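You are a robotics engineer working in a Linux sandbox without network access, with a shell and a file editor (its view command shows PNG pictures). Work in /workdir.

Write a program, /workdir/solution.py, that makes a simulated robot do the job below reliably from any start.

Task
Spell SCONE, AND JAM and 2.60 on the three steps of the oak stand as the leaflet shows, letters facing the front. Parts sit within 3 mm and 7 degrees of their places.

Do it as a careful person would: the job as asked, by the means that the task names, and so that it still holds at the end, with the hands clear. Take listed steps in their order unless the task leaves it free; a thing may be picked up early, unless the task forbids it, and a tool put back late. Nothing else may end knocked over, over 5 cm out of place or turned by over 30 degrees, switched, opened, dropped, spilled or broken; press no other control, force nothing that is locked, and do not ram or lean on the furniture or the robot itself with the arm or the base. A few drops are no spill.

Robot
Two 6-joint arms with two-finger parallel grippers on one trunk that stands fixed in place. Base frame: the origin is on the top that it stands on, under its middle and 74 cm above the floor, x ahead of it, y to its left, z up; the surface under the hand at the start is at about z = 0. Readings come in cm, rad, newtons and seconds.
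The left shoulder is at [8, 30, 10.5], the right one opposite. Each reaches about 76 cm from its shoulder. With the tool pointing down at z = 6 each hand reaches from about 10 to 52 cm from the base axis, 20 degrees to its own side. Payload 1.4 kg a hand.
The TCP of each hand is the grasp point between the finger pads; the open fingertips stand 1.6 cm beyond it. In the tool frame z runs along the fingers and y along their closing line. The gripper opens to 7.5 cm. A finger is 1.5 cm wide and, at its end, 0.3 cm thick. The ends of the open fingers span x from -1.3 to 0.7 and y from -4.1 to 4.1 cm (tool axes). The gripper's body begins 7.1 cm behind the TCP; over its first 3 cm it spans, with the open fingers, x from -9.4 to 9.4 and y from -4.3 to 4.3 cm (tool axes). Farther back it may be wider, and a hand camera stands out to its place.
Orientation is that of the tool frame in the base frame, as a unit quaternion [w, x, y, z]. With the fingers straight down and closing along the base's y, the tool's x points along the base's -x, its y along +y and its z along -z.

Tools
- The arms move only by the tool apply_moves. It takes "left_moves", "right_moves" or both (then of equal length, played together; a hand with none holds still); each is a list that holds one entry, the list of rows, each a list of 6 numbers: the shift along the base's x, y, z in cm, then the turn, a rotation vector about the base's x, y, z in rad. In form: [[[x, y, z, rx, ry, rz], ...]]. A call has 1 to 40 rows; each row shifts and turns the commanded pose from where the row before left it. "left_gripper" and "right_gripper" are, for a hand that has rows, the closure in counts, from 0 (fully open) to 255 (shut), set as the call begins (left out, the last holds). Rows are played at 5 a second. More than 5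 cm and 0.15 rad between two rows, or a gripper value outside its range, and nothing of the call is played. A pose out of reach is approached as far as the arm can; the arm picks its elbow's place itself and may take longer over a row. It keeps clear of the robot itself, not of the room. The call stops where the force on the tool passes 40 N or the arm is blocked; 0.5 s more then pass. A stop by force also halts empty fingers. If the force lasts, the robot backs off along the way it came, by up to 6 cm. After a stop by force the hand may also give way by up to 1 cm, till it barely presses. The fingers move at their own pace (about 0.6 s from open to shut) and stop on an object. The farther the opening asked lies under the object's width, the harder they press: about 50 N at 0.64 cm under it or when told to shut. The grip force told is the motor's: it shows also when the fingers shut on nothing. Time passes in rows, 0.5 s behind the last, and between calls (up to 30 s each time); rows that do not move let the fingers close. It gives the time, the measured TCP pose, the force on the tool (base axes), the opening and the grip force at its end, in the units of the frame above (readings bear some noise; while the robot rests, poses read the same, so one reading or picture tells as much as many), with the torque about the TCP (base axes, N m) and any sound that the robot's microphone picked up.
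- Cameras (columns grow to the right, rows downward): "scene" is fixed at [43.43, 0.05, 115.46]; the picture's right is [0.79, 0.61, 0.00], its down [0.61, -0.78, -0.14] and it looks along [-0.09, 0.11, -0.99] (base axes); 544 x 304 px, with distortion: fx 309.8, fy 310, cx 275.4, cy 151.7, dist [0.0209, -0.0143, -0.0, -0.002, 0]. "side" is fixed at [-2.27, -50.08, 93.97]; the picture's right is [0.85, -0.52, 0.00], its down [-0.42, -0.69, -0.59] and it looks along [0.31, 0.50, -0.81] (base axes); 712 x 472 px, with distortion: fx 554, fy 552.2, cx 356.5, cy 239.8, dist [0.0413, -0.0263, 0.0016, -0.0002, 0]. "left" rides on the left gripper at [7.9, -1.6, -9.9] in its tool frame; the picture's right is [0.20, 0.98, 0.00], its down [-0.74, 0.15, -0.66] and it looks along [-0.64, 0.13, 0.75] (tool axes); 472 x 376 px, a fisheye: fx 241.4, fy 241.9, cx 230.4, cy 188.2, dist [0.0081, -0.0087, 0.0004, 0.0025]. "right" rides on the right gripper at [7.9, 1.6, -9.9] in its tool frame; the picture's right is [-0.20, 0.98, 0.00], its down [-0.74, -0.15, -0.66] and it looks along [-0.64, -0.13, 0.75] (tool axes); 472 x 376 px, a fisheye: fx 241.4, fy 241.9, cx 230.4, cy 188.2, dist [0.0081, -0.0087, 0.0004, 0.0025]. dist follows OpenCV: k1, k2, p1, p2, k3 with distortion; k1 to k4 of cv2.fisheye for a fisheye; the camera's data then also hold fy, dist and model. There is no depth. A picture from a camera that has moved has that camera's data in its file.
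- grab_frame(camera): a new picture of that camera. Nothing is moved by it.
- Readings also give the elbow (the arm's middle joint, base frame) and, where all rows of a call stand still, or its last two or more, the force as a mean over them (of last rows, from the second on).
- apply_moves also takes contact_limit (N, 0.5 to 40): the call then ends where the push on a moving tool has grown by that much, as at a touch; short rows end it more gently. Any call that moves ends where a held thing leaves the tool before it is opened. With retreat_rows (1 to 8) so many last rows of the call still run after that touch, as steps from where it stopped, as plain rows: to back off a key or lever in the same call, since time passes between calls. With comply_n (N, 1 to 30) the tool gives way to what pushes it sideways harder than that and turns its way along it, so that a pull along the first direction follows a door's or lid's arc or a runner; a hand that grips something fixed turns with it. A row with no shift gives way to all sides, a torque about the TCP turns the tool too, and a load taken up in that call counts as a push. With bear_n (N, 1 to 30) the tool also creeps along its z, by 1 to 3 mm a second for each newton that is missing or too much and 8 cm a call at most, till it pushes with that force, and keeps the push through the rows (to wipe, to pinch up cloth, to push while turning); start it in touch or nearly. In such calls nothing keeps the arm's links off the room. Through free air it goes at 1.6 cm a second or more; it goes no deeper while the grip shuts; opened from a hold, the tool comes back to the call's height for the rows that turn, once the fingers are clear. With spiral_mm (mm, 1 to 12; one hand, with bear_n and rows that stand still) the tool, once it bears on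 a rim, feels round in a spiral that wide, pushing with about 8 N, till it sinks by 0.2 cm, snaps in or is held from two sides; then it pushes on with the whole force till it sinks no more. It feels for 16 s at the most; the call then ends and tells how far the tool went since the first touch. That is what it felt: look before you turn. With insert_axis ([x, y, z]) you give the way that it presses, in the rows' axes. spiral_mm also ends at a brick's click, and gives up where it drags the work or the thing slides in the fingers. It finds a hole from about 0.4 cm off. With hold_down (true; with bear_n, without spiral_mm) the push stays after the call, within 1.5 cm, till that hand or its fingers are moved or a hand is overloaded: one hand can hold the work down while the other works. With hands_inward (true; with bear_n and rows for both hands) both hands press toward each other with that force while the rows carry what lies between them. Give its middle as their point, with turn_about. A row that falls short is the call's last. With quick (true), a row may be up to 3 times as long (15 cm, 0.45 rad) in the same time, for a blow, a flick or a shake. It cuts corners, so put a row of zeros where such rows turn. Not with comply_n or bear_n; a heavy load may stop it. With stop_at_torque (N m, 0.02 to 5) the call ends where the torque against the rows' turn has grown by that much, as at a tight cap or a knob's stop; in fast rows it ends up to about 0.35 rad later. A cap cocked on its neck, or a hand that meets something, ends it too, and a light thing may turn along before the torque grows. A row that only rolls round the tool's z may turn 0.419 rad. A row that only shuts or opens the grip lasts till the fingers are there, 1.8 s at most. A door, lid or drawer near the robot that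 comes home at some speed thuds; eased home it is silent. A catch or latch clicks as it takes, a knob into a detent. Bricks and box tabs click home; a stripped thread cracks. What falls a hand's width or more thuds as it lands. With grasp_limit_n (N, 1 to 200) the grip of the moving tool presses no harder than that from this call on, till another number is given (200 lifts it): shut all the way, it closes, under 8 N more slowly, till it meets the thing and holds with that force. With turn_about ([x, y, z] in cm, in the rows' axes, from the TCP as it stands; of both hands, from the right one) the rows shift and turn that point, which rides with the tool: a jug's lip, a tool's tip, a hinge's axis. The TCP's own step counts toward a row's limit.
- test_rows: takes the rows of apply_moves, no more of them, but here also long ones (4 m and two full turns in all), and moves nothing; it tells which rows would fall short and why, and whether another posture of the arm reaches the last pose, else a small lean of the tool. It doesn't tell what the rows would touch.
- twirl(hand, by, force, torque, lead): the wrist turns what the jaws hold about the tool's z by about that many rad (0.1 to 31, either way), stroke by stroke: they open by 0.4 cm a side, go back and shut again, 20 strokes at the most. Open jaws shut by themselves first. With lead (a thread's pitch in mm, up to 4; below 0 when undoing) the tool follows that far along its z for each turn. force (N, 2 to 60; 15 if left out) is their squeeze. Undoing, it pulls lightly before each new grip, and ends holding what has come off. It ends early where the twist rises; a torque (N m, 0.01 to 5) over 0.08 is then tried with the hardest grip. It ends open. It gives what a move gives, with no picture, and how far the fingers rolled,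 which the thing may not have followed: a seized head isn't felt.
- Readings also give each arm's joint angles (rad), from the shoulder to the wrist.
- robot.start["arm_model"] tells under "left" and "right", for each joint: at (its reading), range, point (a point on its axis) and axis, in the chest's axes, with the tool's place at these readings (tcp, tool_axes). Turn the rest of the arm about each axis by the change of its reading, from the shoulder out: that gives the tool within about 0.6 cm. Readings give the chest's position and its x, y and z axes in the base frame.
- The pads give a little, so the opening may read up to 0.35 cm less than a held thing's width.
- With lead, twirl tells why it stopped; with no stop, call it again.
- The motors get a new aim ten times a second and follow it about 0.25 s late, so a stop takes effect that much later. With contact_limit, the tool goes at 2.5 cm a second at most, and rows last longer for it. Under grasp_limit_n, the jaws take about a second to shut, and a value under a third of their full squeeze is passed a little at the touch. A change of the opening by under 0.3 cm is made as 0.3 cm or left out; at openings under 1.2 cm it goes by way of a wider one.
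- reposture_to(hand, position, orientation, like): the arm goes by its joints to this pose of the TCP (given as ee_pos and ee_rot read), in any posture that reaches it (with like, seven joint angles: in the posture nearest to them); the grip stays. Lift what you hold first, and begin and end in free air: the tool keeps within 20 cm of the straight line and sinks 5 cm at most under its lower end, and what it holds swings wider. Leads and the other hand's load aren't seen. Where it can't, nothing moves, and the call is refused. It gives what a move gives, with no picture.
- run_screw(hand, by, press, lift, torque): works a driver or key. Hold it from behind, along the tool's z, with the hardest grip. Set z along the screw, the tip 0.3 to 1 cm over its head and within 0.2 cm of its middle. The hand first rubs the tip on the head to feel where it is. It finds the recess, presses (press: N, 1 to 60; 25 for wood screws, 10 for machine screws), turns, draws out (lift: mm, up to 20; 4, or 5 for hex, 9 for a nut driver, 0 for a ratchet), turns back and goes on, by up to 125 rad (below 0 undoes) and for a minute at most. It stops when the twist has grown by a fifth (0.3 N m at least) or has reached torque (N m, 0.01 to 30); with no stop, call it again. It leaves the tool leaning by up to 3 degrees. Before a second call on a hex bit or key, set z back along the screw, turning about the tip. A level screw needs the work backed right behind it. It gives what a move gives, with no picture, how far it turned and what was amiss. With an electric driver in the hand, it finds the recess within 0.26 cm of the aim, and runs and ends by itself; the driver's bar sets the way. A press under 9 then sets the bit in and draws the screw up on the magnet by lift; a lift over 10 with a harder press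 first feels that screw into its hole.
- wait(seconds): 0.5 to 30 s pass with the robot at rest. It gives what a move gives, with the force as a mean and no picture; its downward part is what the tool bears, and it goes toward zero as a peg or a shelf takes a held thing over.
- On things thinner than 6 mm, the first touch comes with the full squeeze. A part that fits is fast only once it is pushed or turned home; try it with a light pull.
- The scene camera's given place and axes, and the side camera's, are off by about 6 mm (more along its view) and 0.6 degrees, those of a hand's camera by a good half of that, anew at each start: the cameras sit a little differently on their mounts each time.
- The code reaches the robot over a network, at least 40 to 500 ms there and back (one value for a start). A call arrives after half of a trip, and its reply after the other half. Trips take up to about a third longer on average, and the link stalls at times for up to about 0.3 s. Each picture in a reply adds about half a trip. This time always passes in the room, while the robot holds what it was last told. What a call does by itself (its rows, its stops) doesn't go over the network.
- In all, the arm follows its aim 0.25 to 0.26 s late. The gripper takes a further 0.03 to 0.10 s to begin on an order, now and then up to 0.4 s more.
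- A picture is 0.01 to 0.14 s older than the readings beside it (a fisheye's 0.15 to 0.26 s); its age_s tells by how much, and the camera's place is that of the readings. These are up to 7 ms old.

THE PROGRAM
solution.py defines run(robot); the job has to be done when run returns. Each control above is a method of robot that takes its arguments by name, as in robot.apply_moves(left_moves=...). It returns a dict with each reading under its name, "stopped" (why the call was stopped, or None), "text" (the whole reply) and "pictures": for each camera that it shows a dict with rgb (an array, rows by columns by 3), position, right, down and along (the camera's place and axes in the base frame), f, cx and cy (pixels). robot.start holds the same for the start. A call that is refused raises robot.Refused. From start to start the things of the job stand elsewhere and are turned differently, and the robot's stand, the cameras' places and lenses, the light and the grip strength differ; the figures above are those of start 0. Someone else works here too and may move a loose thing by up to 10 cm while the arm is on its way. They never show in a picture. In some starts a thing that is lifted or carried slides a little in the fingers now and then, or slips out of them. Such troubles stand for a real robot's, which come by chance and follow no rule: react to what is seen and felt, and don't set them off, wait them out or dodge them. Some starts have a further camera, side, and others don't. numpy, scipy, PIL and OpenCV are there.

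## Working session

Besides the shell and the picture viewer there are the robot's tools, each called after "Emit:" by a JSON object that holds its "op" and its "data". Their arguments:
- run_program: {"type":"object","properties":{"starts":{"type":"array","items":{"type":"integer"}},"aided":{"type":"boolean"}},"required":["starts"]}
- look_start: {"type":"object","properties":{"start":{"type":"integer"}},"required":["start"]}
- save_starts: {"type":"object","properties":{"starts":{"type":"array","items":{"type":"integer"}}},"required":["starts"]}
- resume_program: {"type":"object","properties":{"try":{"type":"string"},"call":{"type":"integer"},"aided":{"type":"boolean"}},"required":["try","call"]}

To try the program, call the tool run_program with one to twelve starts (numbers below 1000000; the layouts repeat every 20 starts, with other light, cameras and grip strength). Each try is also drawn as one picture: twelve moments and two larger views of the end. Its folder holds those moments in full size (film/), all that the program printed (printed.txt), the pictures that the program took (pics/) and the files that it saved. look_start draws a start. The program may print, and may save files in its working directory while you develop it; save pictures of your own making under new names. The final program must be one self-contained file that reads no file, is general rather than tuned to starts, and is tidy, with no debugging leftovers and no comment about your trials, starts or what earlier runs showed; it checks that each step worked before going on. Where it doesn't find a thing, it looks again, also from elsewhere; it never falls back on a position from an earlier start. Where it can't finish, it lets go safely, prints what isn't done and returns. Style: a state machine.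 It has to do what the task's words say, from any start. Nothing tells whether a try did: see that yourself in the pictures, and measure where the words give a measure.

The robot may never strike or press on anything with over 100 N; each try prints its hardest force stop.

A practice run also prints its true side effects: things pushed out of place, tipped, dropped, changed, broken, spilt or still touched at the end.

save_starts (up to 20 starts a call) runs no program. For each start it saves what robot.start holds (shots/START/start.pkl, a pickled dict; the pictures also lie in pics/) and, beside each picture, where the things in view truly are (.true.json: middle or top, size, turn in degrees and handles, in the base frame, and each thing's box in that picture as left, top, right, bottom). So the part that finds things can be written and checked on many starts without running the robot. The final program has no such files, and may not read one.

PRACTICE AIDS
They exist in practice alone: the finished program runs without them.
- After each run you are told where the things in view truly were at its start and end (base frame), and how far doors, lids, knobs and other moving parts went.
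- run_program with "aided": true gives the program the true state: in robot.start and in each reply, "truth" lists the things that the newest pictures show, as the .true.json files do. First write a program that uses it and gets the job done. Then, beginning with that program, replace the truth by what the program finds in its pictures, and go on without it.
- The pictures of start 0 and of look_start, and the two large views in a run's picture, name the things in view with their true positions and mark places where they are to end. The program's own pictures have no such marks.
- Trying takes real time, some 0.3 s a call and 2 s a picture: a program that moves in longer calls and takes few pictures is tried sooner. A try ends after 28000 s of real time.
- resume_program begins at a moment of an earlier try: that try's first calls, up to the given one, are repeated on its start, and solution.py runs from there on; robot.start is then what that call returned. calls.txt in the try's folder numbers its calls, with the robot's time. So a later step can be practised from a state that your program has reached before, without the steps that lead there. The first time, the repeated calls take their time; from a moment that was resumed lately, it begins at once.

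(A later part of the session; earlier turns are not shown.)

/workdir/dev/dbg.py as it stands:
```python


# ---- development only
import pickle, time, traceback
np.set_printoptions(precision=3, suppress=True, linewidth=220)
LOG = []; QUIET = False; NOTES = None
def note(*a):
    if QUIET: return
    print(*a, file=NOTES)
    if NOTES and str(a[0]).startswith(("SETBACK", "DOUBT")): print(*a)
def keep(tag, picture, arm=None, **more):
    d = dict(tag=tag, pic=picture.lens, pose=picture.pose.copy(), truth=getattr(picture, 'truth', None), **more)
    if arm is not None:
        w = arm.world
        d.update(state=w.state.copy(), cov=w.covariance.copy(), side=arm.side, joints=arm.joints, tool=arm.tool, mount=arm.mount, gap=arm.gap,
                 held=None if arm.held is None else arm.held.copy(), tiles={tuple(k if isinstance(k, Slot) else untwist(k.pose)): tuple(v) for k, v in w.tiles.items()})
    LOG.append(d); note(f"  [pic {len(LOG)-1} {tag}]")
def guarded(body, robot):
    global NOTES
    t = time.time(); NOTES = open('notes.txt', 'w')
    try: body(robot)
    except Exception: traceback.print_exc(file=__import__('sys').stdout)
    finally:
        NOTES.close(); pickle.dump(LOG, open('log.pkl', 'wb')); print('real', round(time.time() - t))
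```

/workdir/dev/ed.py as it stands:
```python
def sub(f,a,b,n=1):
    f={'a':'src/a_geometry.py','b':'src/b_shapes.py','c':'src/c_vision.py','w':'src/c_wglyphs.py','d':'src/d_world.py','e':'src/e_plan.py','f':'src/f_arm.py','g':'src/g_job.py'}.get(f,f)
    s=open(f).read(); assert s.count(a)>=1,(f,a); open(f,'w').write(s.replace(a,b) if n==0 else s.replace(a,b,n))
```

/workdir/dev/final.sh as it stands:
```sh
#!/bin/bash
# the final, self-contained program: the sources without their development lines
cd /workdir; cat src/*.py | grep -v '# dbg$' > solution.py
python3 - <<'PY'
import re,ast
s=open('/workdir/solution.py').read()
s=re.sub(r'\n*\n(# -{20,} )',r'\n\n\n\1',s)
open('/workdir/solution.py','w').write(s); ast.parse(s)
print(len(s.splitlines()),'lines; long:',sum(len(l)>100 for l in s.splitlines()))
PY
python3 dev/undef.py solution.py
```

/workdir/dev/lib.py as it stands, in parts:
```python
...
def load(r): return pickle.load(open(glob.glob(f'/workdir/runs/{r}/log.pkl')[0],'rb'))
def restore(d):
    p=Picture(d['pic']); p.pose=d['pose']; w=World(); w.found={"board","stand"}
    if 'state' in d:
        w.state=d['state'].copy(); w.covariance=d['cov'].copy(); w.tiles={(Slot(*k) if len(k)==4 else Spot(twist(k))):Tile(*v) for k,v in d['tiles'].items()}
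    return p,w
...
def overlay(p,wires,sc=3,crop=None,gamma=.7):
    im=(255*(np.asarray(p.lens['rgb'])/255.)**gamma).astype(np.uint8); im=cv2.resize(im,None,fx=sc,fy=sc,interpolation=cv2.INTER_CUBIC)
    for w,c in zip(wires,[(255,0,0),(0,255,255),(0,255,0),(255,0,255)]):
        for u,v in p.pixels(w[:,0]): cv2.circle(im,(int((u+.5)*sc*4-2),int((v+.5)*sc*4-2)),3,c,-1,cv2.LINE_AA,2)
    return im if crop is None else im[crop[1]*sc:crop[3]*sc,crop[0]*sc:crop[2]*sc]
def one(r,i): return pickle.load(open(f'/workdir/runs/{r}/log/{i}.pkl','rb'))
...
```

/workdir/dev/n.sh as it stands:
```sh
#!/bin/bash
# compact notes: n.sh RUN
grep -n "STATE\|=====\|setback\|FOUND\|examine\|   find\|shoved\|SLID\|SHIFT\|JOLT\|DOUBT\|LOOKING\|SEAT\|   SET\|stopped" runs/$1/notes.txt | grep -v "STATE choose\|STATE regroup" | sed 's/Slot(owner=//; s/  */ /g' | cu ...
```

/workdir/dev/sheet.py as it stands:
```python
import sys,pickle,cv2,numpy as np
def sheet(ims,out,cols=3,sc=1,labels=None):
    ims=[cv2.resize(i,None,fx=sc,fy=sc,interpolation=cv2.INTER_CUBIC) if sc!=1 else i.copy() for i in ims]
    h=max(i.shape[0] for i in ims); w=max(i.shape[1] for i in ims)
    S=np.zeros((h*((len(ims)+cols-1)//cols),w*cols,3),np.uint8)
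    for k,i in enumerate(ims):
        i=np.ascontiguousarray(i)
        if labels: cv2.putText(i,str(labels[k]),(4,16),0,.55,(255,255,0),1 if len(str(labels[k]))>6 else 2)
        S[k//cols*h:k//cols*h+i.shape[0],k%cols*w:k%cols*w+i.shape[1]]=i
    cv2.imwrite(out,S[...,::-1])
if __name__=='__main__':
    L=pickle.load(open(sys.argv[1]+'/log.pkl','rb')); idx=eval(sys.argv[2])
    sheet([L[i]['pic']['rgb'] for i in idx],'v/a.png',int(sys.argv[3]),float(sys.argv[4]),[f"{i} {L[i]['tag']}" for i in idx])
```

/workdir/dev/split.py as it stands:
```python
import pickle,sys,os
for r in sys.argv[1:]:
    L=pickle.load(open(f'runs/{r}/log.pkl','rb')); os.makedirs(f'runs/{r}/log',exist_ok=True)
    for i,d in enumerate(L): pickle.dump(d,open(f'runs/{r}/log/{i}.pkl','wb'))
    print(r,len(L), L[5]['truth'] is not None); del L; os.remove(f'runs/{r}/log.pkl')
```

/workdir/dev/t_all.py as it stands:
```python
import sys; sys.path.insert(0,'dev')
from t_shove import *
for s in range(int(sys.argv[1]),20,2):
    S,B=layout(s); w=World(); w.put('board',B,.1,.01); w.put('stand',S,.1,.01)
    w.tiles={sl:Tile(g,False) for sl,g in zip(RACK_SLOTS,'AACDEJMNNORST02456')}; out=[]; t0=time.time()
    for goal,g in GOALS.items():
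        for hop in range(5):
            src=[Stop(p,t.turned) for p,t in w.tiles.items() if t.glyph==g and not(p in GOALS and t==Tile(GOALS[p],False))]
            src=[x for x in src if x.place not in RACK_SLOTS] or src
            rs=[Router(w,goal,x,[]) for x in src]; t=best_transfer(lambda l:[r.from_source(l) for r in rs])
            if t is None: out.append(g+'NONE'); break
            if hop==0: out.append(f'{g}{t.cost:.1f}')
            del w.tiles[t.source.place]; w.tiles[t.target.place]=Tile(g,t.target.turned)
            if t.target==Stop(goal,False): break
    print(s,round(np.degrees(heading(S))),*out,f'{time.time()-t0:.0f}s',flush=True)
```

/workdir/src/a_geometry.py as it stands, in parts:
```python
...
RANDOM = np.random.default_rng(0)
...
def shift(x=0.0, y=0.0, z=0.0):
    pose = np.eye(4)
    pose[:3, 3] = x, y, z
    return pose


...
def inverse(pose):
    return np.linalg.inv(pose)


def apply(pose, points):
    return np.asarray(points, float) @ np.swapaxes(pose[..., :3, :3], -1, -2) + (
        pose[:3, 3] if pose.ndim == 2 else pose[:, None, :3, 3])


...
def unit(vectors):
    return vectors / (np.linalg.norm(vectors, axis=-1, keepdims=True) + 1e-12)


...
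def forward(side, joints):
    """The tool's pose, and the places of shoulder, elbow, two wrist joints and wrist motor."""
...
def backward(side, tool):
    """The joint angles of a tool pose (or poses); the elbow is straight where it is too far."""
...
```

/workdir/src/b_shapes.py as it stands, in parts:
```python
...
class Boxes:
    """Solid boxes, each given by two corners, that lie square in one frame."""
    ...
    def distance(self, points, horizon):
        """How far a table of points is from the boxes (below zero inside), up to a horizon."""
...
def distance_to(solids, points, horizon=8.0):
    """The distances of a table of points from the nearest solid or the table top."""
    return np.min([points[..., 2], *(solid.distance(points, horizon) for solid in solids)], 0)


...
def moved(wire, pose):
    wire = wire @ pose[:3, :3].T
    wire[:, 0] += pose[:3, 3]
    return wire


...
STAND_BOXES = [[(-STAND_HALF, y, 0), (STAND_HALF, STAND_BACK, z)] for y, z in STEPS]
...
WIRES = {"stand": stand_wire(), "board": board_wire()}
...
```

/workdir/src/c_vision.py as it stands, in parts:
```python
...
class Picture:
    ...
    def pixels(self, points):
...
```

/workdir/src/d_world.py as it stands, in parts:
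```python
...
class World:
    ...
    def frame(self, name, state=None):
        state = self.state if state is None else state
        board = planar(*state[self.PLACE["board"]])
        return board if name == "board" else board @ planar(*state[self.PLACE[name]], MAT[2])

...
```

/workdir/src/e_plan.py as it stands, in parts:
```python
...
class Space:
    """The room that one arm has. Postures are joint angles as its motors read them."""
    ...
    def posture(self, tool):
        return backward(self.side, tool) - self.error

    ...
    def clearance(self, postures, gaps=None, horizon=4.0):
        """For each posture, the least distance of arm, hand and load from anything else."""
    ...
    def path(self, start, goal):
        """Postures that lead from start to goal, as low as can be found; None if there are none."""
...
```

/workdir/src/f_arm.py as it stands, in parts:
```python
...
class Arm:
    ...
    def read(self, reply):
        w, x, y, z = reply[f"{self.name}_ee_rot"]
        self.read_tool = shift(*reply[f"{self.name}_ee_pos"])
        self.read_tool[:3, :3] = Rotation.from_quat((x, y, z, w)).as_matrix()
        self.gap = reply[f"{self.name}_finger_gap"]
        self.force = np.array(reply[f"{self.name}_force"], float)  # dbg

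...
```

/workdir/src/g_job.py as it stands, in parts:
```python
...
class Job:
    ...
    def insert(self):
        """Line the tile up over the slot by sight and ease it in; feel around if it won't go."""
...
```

```bash
cd /workdir; dev/n.sh 027_start608 135 | grep -v "STATE" | sed -n 1,60p; echo == 615; dev/n.sh 027_start615 135 | grep -v "STATE" | head -24
```

```text
44:===== N cost 1.20 side 1 width 0.8 tilt 15 ('board', array([-29. , -8.5, 1. ]), array([0., 0., 1.]), False) ('stand', array([3.8, 4.
67: > 23 rows t=59.1 gap=0.0 F=[-0.7 -0.2 -0.7] stopped in row 6 (left hand): the held thing left the tool; the commanded pose is now t
69:setback: test drop
81: examine [35.948 26.627 3.011]
99: find [27.899 82.992] None [34.127 27.3 3.238] [-0.027 0.743 -0.669]
101:FOUND N None [-27.008 -2.321 3.238] [-0.027 -0.743 0.669]
103:===== N cost 19.74 side 1 width 3.2 tilt 32 ('board', array([-27.245, -4.388, 1.364]), array([-0.027, -0.743, 0.669]), False) ('boa
137: SET [ 0.002 -0.001 -0.003 0.13 0.005 -0.193] [ 2.1 3.3 11. ]
145:===== N cost 13.51 side 1 width 5.6 tilt 50 ('board', array([-44.7, -6. , 0.4]), array([ 0., -1., 0.]), False) ('board', array([-48
179: SET [0.001 0. 0.001 0.002 0.188 0.193] [ 0.7 -0.4 0.5]
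187:===== N cost 7.60 side 1 width 0.8 tilt 40 ('board', array([-48.9 , -3.575, 1.6 ]), array([-1., 0., 0.]), False) ('board', array([-
229: SEAT [ 0.046 0.018 -0.866] [ 0.4 -0.6 0.3]
238:===== N cost 1.31 side 1 width 0.8 tilt 15 ('board', array([-29. , -8.5, 1. ]), array([0., 0., 1.]), False) ('stand', array([3.8, 4
276: SEAT [-0.01 -0.225 -0.74 ] [-0.5 0.5 -0.5]
285:===== A cost 0.53 side 1 width 0.8 tilt 25 ('board', array([-35.2, 8.5, 1. ]), array([0., 0., 1.]), False) ('stand', array([-11.4, 
308:setback: test drop
321: examine [48.858 38.048 2.099]
339: find [32.569 79.078] None [49.449 38.496 1.4 ] [0. 1. 0.]
341:FOUND None None [-38.223 12.942 1.4 ] [0. 1. 0.]
343:===== A cost 15.04 side 1 width 3.2 tilt 30 ('board', array([-36.084, 11.135, 1.4 ]), array([0., 1., 0.]), False) ('board', array([
379: SET [-0.008 -0.001 0.006 0.1 0.177 0.032] [-3.3 0.4 18.5]
388:FOUND None None [-15. -20. 0.4] [0. 1. 0.]
390:===== A cost 7.66 side -1 width 5.6 tilt 50 ('board', array([-15. , -22.8, 0.4]), array([0., 1., 0.]), False) ('board', array([49.9
418: > 27 rows t=422.6 gap=0.0 F=[-0.5 -0.2 -0.1] stopped in row 19 (right hand): the held thing left the tool; the commanded pose is n
419:setback: the hand was stopped: stopped in row 19 (right hand): the held thing left the tool; the commanded pose is now the measured
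428: JOLT from 0.57 [-0.005 0.001 0.003 0.037 -0.142 -0.207]
432: examine [ 19.237 -11.224 0.867]
436: JOLT from 0.34 [ 0.003 -0.005 -0.003 0.241 0.03 0.209]
438: JOLT from 0.31 [ 0.001 0.007 0.039 1.112 -1.57 0.009]
459: find [10.695 36.168] None [17.608 -9.711 0.4 ] [0. 1. 0.]
461:FOUND None None [ 9.349 -19.081 0.4 ] [0. 1. 0.]
463:===== A cost 14.80 side -1 width 3.2 tilt 10 ('board', array([ 10.783, -16.676, 0.4 ]), array([0., 1., 0.]), False) ('board', array
476: > 6 rows t=482.3 gap=4.21 F=[-3.5 -1.9 2.7] stopped in row 6 (right hand): the arm was blocked (forearm on something outside); the
477:setback: the hand was stopped: stopped in row 6 (right hand): the arm was blocked (forearm on something outside); the commanded pos
482:===== A cost 18.90 side -1 width 5.6 tilt 10 ('board', array([ 10.783, -16.676, 0.4 ]), array([0., 1., 0.]), False) ('board', array
517: SET [-0.003 0.007 0.001 0.009 -0.206 0.088] [-3. -0.5 8.8]
525:FOUND None None [47.5 -6. 0.4] [0. 1. 0.]
527:===== A cost 7.82 side -1 width 5.6 tilt 50 ('board', array([45.075, -7.4 , 0.4 ]), array([0., 1., 0.]), False) ('board', array([48
564: SET [-0.001 0.016 0.002 0.201 -0.102 0.068] [-0.5 0.3 2. ]
585:FOUND A None [47.5 -6. 1.6] [ 1. 0. -0.]
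587:===== A cost 11.16 side -1 width 5.6 tilt 10 ('board', array([46.1 , -8.425, 1.6 ]), array([ 1., 0., -0.]), False) ('board', array(
623: SET [-0.001 -0.004 0. 0.137 -0.037 0.072] [0.2 1.6 6.1]
632:===== A cost 6.85 side -1 width 0.8 tilt 50 ('board', array([-17.8, -20. , 1.6]), array([1., 0., 0.]), False) ('stand', array([-11.
674: SEAT [-0.071 -0.035 -0.983] [-0.3 -1. -0.4]
683:===== A cost 0.79 side -1 width 0.8 tilt 0 ('stand', array([-11.4, -5.7, 1.2]), array([0., 0., 1.]), True) ('stand', array([-11.4, 
721: SEAT [ 0.094 -0.05 -0.845] [-0.2 0. -1. ]
730:===== 6 cost 0.42 side -1 width 0.8 tilt 20 ('board', array([35.2, -8.5, 1. ]), array([0., 0., 1.]), False) ('stand', array([ 0. , 
753:setback: test drop
765: examine [ 41.312 -23.48 1.908]
783: find [23.782 71.263] None [ 41.389 -23.396 1.492] [-0.043 0.999 -0.006]
785:FOUND None None [23.237 4.842 1.492] [-0.043 0.999 -0.006]
787:===== 6 cost 24.86 side -1 width 5.6 tilt 22 ('board', array([26.029, 5.051, 1.509]), array([-0.043, 0.999, -0.006]), False) ('boar
824: SET [ 0.002 0.001 -0.007 -0.05 0.068 0.016] [-0.6 0.1 12.7]
832:FOUND None None [47.5 -6. 0.4] [0. 1. 0.]
834:===== 6 cost 17.77 side -1 width 5.6 tilt 50 ('board', array([49.925, -4.6 , 0.4 ]), array([0., 1., 0.]), False) ('board', array([4
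870: SET [-0.009 0.026 0.004 0.242 -0.119 0.13 ] [ 0.5 -0.3 2.8]
877: SHIFTED
885:FOUND 6 None [47.238 -5.833 1.597] [1. 0.002 0. ]
887:===== 6 cost 10.85 side -1 width 5.6 tilt 0 ('board', array([45.795, -8.233, 1.597]), array([1. , 0.002, 0. ]), False) ('board', ar
921: SET [ 0.003 0.01 -0.001 0.132 -0.023 -0.027] [ 3.3 -3.9 20. ]
== 615
44:===== S cost 0.90 side -1 width 0.8 tilt 20 ('board', array([35.2, 8.5, 1. ]), array([0., 0., 1.]), False) ('stand', array([-7.6, 4.
67:setback: test drop
79: examine [ 39.618 -24.022 1.963]
99: find [30.655 76.433] None [ 39.788 -24.047 1.4 ] [0. 1. 0.]
101:FOUND None None [18.234 4.666 1.4 ] [0. 1. 0.]
104:===== SHOVE inf None
105:setback: no hand can get at the tile S
112: examine [ 39.788 -24.047 1.4 ]
132: find [28.805 74.407] None [ 39.644 -24.155 1.4 ] [0. 1. 0.]
134:FOUND None None [18.226 4.644 1.4 ] [0. 1. 0.]
137:===== SHOVE 0.5603915452793631 -1
151: shoved [ 0.008 -0.021 -0.013 -0.518 -0.131 0.041] [1.6 0.2 0. ]
156: examine [ 38.177 -26.705 1.4 ]
176: find [30.312 67.881] None [ 38.322 -25.956 1.469] [-0.013 -1. -0.01 ]
178:FOUND None None [19.958 3.464 1.469] [-0.013 1. 0.01 ]
181:===== SHOVE inf None
182:setback: no hand can get at the tile S
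188: examine [ 38.322 -25.956 1.469]
207: find [34.276 64.165] None [ 38.358 -25.968 1.4 ] [0. 1. 0.]
209:FOUND None None [19.959 3.492 1.4 ] [0. 1. 0.]
211:===== O cost 0.61 side -1 width 0.8 tilt 15 ('board', array([22.8, 8.5, 1. ]), array([0., 0., 1.]), False) ('stand', array([0. , 4.
234:setback: test drop
246: examine [ 47.774 -26.869 1.953]
264: find [32.942 77.199] None [ 47.893 -26.708 1.4 ] [0. 1. 0.]
```

```bash
cd /workdir; export OMP_NUM_THREADS=1; sed -n 463,481p runs/027_start608/notes.txt | cut -c1-230; dev/n.sh 027_start615 135 | grep -v "STATE" | tail -n +25 | grep -v "examine\|find" | tail -16; python3 dev/split.py 027_start608; python3 dev/split.py 027_start615; cat > /tmp/m2.py <<'EOF'
import sys,re; sys.path.insert(0,'dev')
from lib import *
L=open('runs/027_start608/notes.txt').read().splitlines()
i=int(re.findall(r'pic (\d+)',' '.join(L[462:476]))[-1]); d=one('027_start608',i); p,w=restore(d)
spot=[s for s in w.tiles if isinstance(s,Spot)][0]; sp=Space(w,-1,4.2,without=spot)
for dz in (0,-1,-2,-3):
    T=shift(z=dz)@d['tool']; j=sp.posture(T); tool,chain=forward(-1,j+sp.error); S=inverse(w.frame('stand'))
    print(dz,j,sp.clearance(j[None]),Boxes(STAND_BOXES,w.frame('stand')).distance(np.linspace(chain[1],chain[2],9)[None],12.)[0])
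print(apply(S,chain))
EOF
python3 /tmp/m2.py
```

```text
===== A cost 14.80 side -1 width 3.2 tilt 10 ('board', array([ 10.783, -16.676,   0.4  ]), array([0., 1., 0.]), False) ('board', array([45.075, -4.6  ,  0.4  ]), array([0., 1., 0.]), False)
STATE gather
   path 0
  > 32 rows t=478.2 gap=4.21 F=[ 1.2  0.7 -0.6] {'right_gripper': 111}  [16.272 -9.841  4.862]
   arrival 0.21
   board n=91 share=0.67 doubt=0.6 [-0.001  0.005  0.017 -0.408  0.014 -0.081]
  [pic 50 glance]
   tile n=125 69 70 [-0.     0.003 -0.004 -0.003  0.02   0.005]
  > 6 rows t=480.4 gap=4.21 F=[-3.2 -0.1  2. ]   [17.36  -9.776  3.187]
   arrival 0.48
   board n=125 share=0.72 doubt=0.3 [-0.004  0.002  0.001 -0.04  -0.039 -0.199]
  [pic 51 glance]
   tile n=150 88 89 [-0.    -0.    -0.003 -0.001  0.004 -0.   ]
  > 6 rows t=482.3 gap=4.21 F=[-3.5 -1.9  2.7]  stopped in row 6 (right hand): the arm was blocked (forearm on something outside); the commanded pose is now the measured one [17.731 -9.615  3.136]
setback: the hand was stopped: stopped in row 6 (right hand): the arm was blocked (forearm on something outside); the commanded pose is now the measured one
STATE regroup
  > 7 rows t=484.3 gap=4.21 F=[ 1.8  0.1 -0.9]   [17.651 -9.786  6.421]
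   arrival 0.41
STATE choose
564: LOOKING AGAIN
574:===== D cost 0.11 side 1 width 0.8 tilt 15 ('board', array([-35.2, 0. , 1. ]), array([0., 0., 1.]), True) ('stand', array([-3.8, -0
612: SEAT [ 0.002 0.015 -1.082] [-0.2 0.5 0.4]
622:===== S cost 21.65 side -1 width 5.6 tilt 40 ('board', array([17.565, 2.04 , 1.4 ]), array([0., 1., 0.]), False) ('board', array([-
668: SET [ 0.001 -0.009 0.005 -0.216 -0.085 0.159] [-0.1 -1.6 3.1]
673: JOLT from 0.50 [ 0.006 0.005 -0.003 0.071 0.19 0.091]
678:FOUND None None [-15. -20. 0.4] [0. 1. 0.]
680:===== S cost 13.37 side -1 width 5.6 tilt 50 ('board', array([-15. , -22.8, 0.4]), array([0., 1., 0.]), False) ('board', array([48.
716: SET [ 0.001 0.005 -0.005 -0.032 -0.014 0.189] [ 0.2 -0.6 0.9]
737:FOUND S None [47.5 -6. 1.6] [ 1. 0. -0.]
739:===== S cost 11.47 side -1 width 5.6 tilt 0 ('board', array([46.1 , -8.425, 1.6 ]), array([ 1., 0., -0.]), False) ('board', array([
775: SET [-0.001 -0.003 -0.002 -0.018 -0.042 0.044] [ 1.9 -0.2 5.4]
784:===== S cost 6.46 side -1 width 0.8 tilt 40 ('board', array([-17.8, -20. , 1.6]), array([1., 0., 0.]), False) ('stand', array([11.4
829: SEAT [-0.106 -0.165 -0.955] [-0.2 0.9 0.6]
838:===== S cost 0.79 side -1 width 0.8 tilt 15 ('stand', array([11.4, -0.5, 5. ]), array([0., 0., 1.]), False) ('stand', array([-7.6, 
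876: SEAT [-0.124 -0.093 -0.621] [-1.3 0.9 0.4]
027_start608 135 True
027_start615 94 True
0 [ 0.74  -0.019  2.268  0.934  1.364  1.345] [1.576] [12.    12.    12.    12.    12.    12.    12.    12.    10.667]
-1 [ 0.74  -0.001  2.294  0.889  1.364  1.345] [0.719] [12.    12.    12.    12.    12.    12.    12.    12.    10.162]
-2 [0.74  0.02  2.319 0.844 1.364 1.345] [-0.281] [12.    12.    12.    12.    12.    12.    12.    12.     9.735]
-3 [0.74  0.043 2.342 0.799 1.364 1.345] [-1.281] [12.    12.    12.    12.    12.    12.    12.    12.     9.396]
[[-25.444  36.217   9.5  ]
 [-24.931  35.388  35.882]
 [-13.72   17.284  22.35 ]
 [-13.869  17.524  14.955]
 [-11.238  13.276  14.765]]
```

```bash
cd /workdir; grep "48[02]\.[34] s" runs/027_start608/calls.txt; cp runs/026_start511/solution.py solution.py
```

```text
155 480.4 s apply_moves
156 480.4 s grab_frame
157 482.3 s apply_moves
```

Emit:
{"op": "resume_program", "data": {"try": "027_start608", "call": 157, "aided": true}}

```text
start 608: the program ran to its end; ended at 483 s after 4 calls; force stops 0; side effects: special stand is still touched; picture: runs/028_start608/film.png
truly, at the start (base frame, cm): oak letter stand middle [38.2, 3.3, 10.8], turned 100.0 degrees; letter a tile middle [45.0, 35.2, 3.8], turned -90.0 degrees; letter a tile middle [45.0, 29.0, 3.8], turned -90.0 degrees; letter c tile middle [45.0, 22.8, 3.8], turned -90.0 degrees; letter d tile middle [36.5, 35.2, 3.8], turned -90.0 degrees; letter e tile middle [36.5, 29.0, 3.8], turned -90.0 degrees; letter j tile middle [36.5, 22.8, 3.8], turned -90.0 degrees; letter m tile middle [28.0, 35.2, 3.8], turned -90.0 degrees; letter n tile middle [28.0, 29.0, 3.8], turned -90.0 degrees; letter n tile middle [28.0,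 22.8, 3.8], turned -90.0 degrees; letter o tile middle [45.0, -22.8, 3.8], turned -90.0 degrees; letter s tile middle [45.0, -35.2, 3.8], turned -90.0 degrees; figure nought tile middle [36.5, -29.0, 3.8], turned -90.0 degrees; figure two tile middle [36.5, -35.2, 3.8], turned -90.0 degrees; figure six tile middle [28.0, -35.2, 3.8], turned -90.0 degrees; letter r tile middle [45.0, -29.0, 3.8], turned -90.0 degrees
truly, at the end (base frame, cm): oak letter stand middle [38.3, 3.3, 10.8], turned 101.0 degrees; letter a tile middle [17.4, -9.4, 0.4], turned 59.0 degrees; letter a tile middle [45.0, 29.0, 3.8], turned -90.0 degrees; letter c tile middle [45.0, 22.8, 3.8], turned -90.0 degrees; letter d tile middle [36.5, 35.2, 3.8], turned -90.0 degrees; letter e tile middle [36.7, 29.0, 3.8], turned -90.0 degrees; letter j tile middle [36.5, 22.8, 3.8], turned -90.0 degrees; letter m tile middle [28.0, 35.2, 3.8], turned -90.0 degrees; letter n tile middle [33.0, 6.2, 12.6], turned 101.0 degrees; letter n tile middle [28.0, 22.8, 3.8], turned -90.0 degrees; letter o tile middle [45.0, -22.8, 3.8], turned -90.0 degrees; letter s tile middle [45.0, -35.2, 3.8], turned -90.0 degrees; figure nought tile middle [36.5, -29.0, 3.8], turned -90.0 degrees; figure two tile middle [36.5, -35.2, 3.8], turned -90.0 degrees; figure six tile middle [28.0, -35.2, 3.8], turned -90.0 degrees; figure four tile middle [28.0, -22.8, 3.8], turned -90.0 degrees
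{'left_ee_pos': [19.41, 52.76, 22.14], 'left_ee_rot': [0.16, -0.476, 0.861, 0.084], 'left_force': [-0.9, 0.5, 0.3], 'left_mean force': [0.57, 0.9, -1.21], 'left_moment': [0.01, -0.02, 0.01], 'left_finger_gap': 4.28, 'left_grasp_force': 0.0, 'left_joint angles': [-1.044, -0.129, 0.0, 1.555, 1.353, 1.552, -0.031], 'left_elbow': [5.3, 28.8, 36.68]}
```

```bash
cd /workdir; export OMP_NUM_THREADS=1 OPENBLAS_NUM_THREADS=1; cat > /tmp/m3.py <<'EOF'
import sys; sys.path.insert(0,'dev')
from lib import *
m=pickle.load(open('runs/028_start608/moment.pkl','rb')); d=one('027_start608',51); p,w=restore(d)
q=m['right_ee_rot']; T=shift(*m['right_ee_pos']); T[:3,:3]=Rotation.from_quat((*q[1:],q[0])).as_matrix()
j=backward(-1,T); sp=Space(w,-1,4.2); tool,chain=forward(-1,j+sp.error); print(j,chain,m['right_force'],m['right_moment'])
S=inverse(w.frame('stand')); skin=apply(tool,sp.skin+4.2*sp.opening); dd=Boxes(STAND_BOXES,w.frame('stand')).distance(skin[None],16.)[0]
for k in np.argsort(dd)[:2]: print('skin',sp.skin[k],'->',apply(S,skin[k]),round(dd[k],2))
print('motor in stand',apply(S,chain[4]))
ims=[];lab=[]
for c in ('scene','side'):
    if c in m:
        P=Picture(m[c]); sc=6 if c=='scene' else 4
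        im=overlay(P,[chain[:,None],moved(WIRES['stand'],w.frame('stand'))],sc,None,.6); u,v=(P.pixels(chain[4:5])[0]*sc).astype(int)
        for a in P.pixels(chain): cv2.circle(im,tuple((a*sc).astype(int)),5,(255,0,0),-1)
        ims.append(cv2.resize(im[max(v-330,0):v+330,max(u-390,0):u+390],(780,660))); lab.append(c)
sheet(ims,'v/a.png',2,1,lab)
EOF
python3 /tmp/m3.py
```

```text
[ 0.738 -0.019  2.275  0.908  1.366  1.338] [[  7.463 -28.637  10.5  ]
 [  6.992 -29.075  36.892]
 [ 23.705 -13.503  26.18 ]
 [ 23.595 -13.605  18.782]
 [ 27.253 -10.197  18.68 ]] [-2.6, -1.4, 1.8] [0.01, 0.02, 0.02]
skin [-9.4  4.3 -8.6] -> [-12.88   11.738   9.157] 3.44
skin [-9.4  4.3 -7.1] -> [-12.681  11.895   7.679] 3.6
motor in stand [-11.245  13.194  17.68 ]
```

View /workdir/v/a.png

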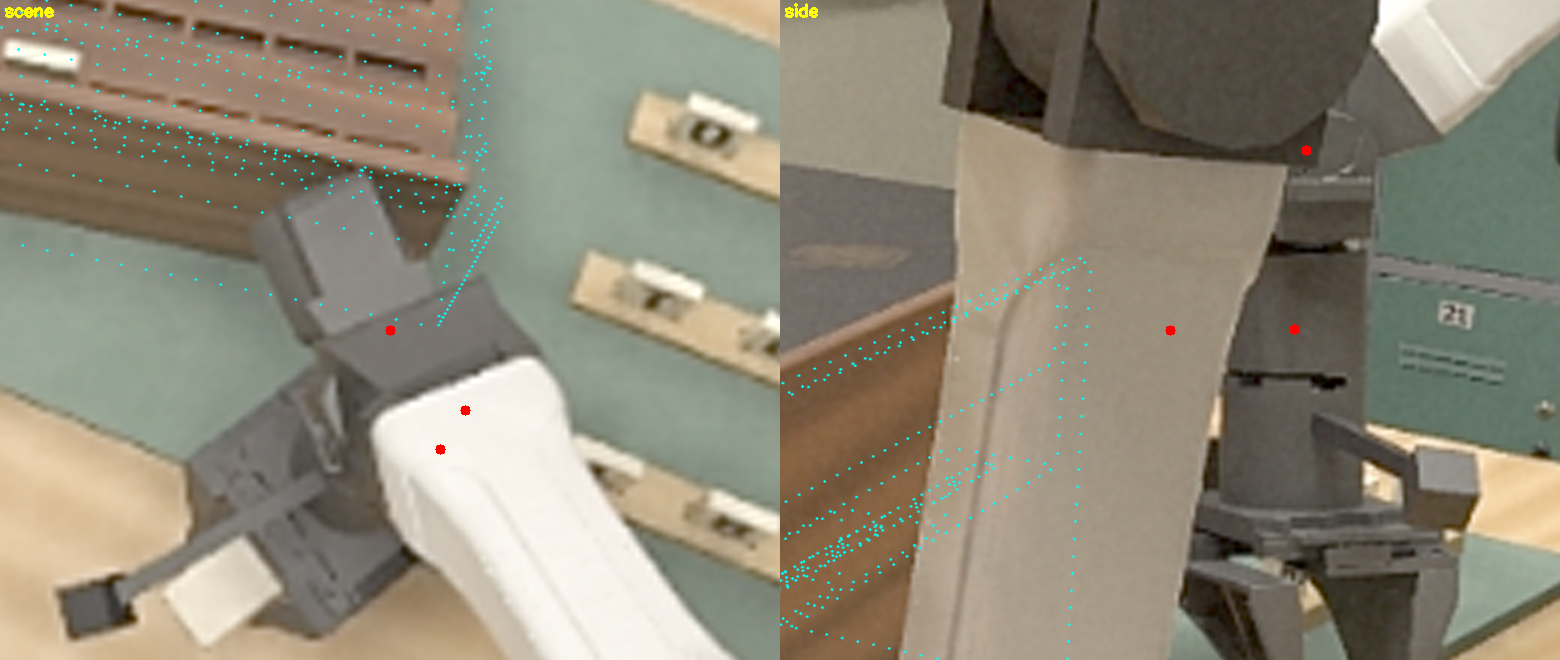

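```bash
cd /workdir; export OMP_NUM_THREADS=1 OPENBLAS_NUM_THREADS=1
python3 - <<'EOF'
import sys; sys.path.insert(0,'dev')
from ed import sub
sub('b','''def arm_boxes(side, joints):''','''def motor_rim(chain):
    """For each posture's chain, points round the far end of the wrist's motor."""
    axis, up = unit(chain[4] - chain[3]), unit(chain[2] - chain[3])
    ring = [(8.7, 3.1 * np.cos(a), 3.1 * np.sin(a)) for a in np.arange(12) * np.pi / 6]
    return chain[3][:, None] + ring @ np.stack([axis, up, np.cross(axis, up)], 1)


def arm_boxes(side, joints):''')
sub('e','''        return np.hstack([distance_to(self.solids, skin, horizon),
''','''        return np.hstack([distance_to(self.solids, np.hstack([skin, motor_rim(chain)]), horizon),
''')
sub('e','np.arange(16) * np.pi / 8 + RANDOM.random()','np.arange(24) * np.pi / 12 + RANDOM.random()')
EOF
cat >> /tmp/m3.py <<'EOF'
print('clear',Space(w,-1,4.2,without=[s for s in w.tiles if isinstance(s,Spot)][0]).clearance(np.array([j,d['joints']])))
EOF
python3 /tmp/m3.py | tail -1
(python3 dev/t_all.py 0 > /tmp/b0 & python3 dev/t_all.py 1 > /tmp/b1; wait); diff <(sort -n /tmp/a0 /tmp/a1 | sed 's/ [0-9]*s$//') <(sort -n /tmp/b0 /tmp/b1| sed 's/ [0-9]*s$//'); dev/final.sh
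```

```text
clear [0.118 0.2  ]
2270 lines; long: 0
undefined set()
unused []
attrs? {'_replace'}
```

```bash
cd /workdir; python3 - <<'EOF'
import sys; sys.path.insert(0,'dev')
from ed import sub
sub('b','(8.7, 3.1 * np.cos(a), 3.1 * np.sin(a))','(9.0, 3.3 * np.cos(a), 3.3 * np.sin(a))')
EOF
export OMP_NUM_THREADS=1 OPENBLAS_NUM_THREADS=1
(python3 dev/t_all.py 0 > /tmp/b0 & python3 dev/t_all.py 1 > /tmp/b1; wait); diff <(sort -n /tmp/a0 /tmp/a1 | sed 's/ [0-9]*s$//') <(sort -n /tmp/b0 /tmp/b1| sed 's/ [0-9]*s$//'); dev/final.sh; grep -n "dbg\|note(\|keep(\|truth\|open(" solution.py; tail -5 solution.py; rm -rf /tmp/src_final1; cp -r src /tmp/src_final1; md5sum solution.py
```

```text
2270 lines; long: 0
undefined set()
unused []
attrs? {'_replace'}
        return None


def run(robot):
    Job(robot).run()
9bf9f71b5008bb676d648db444b87c8a  solution.py
```

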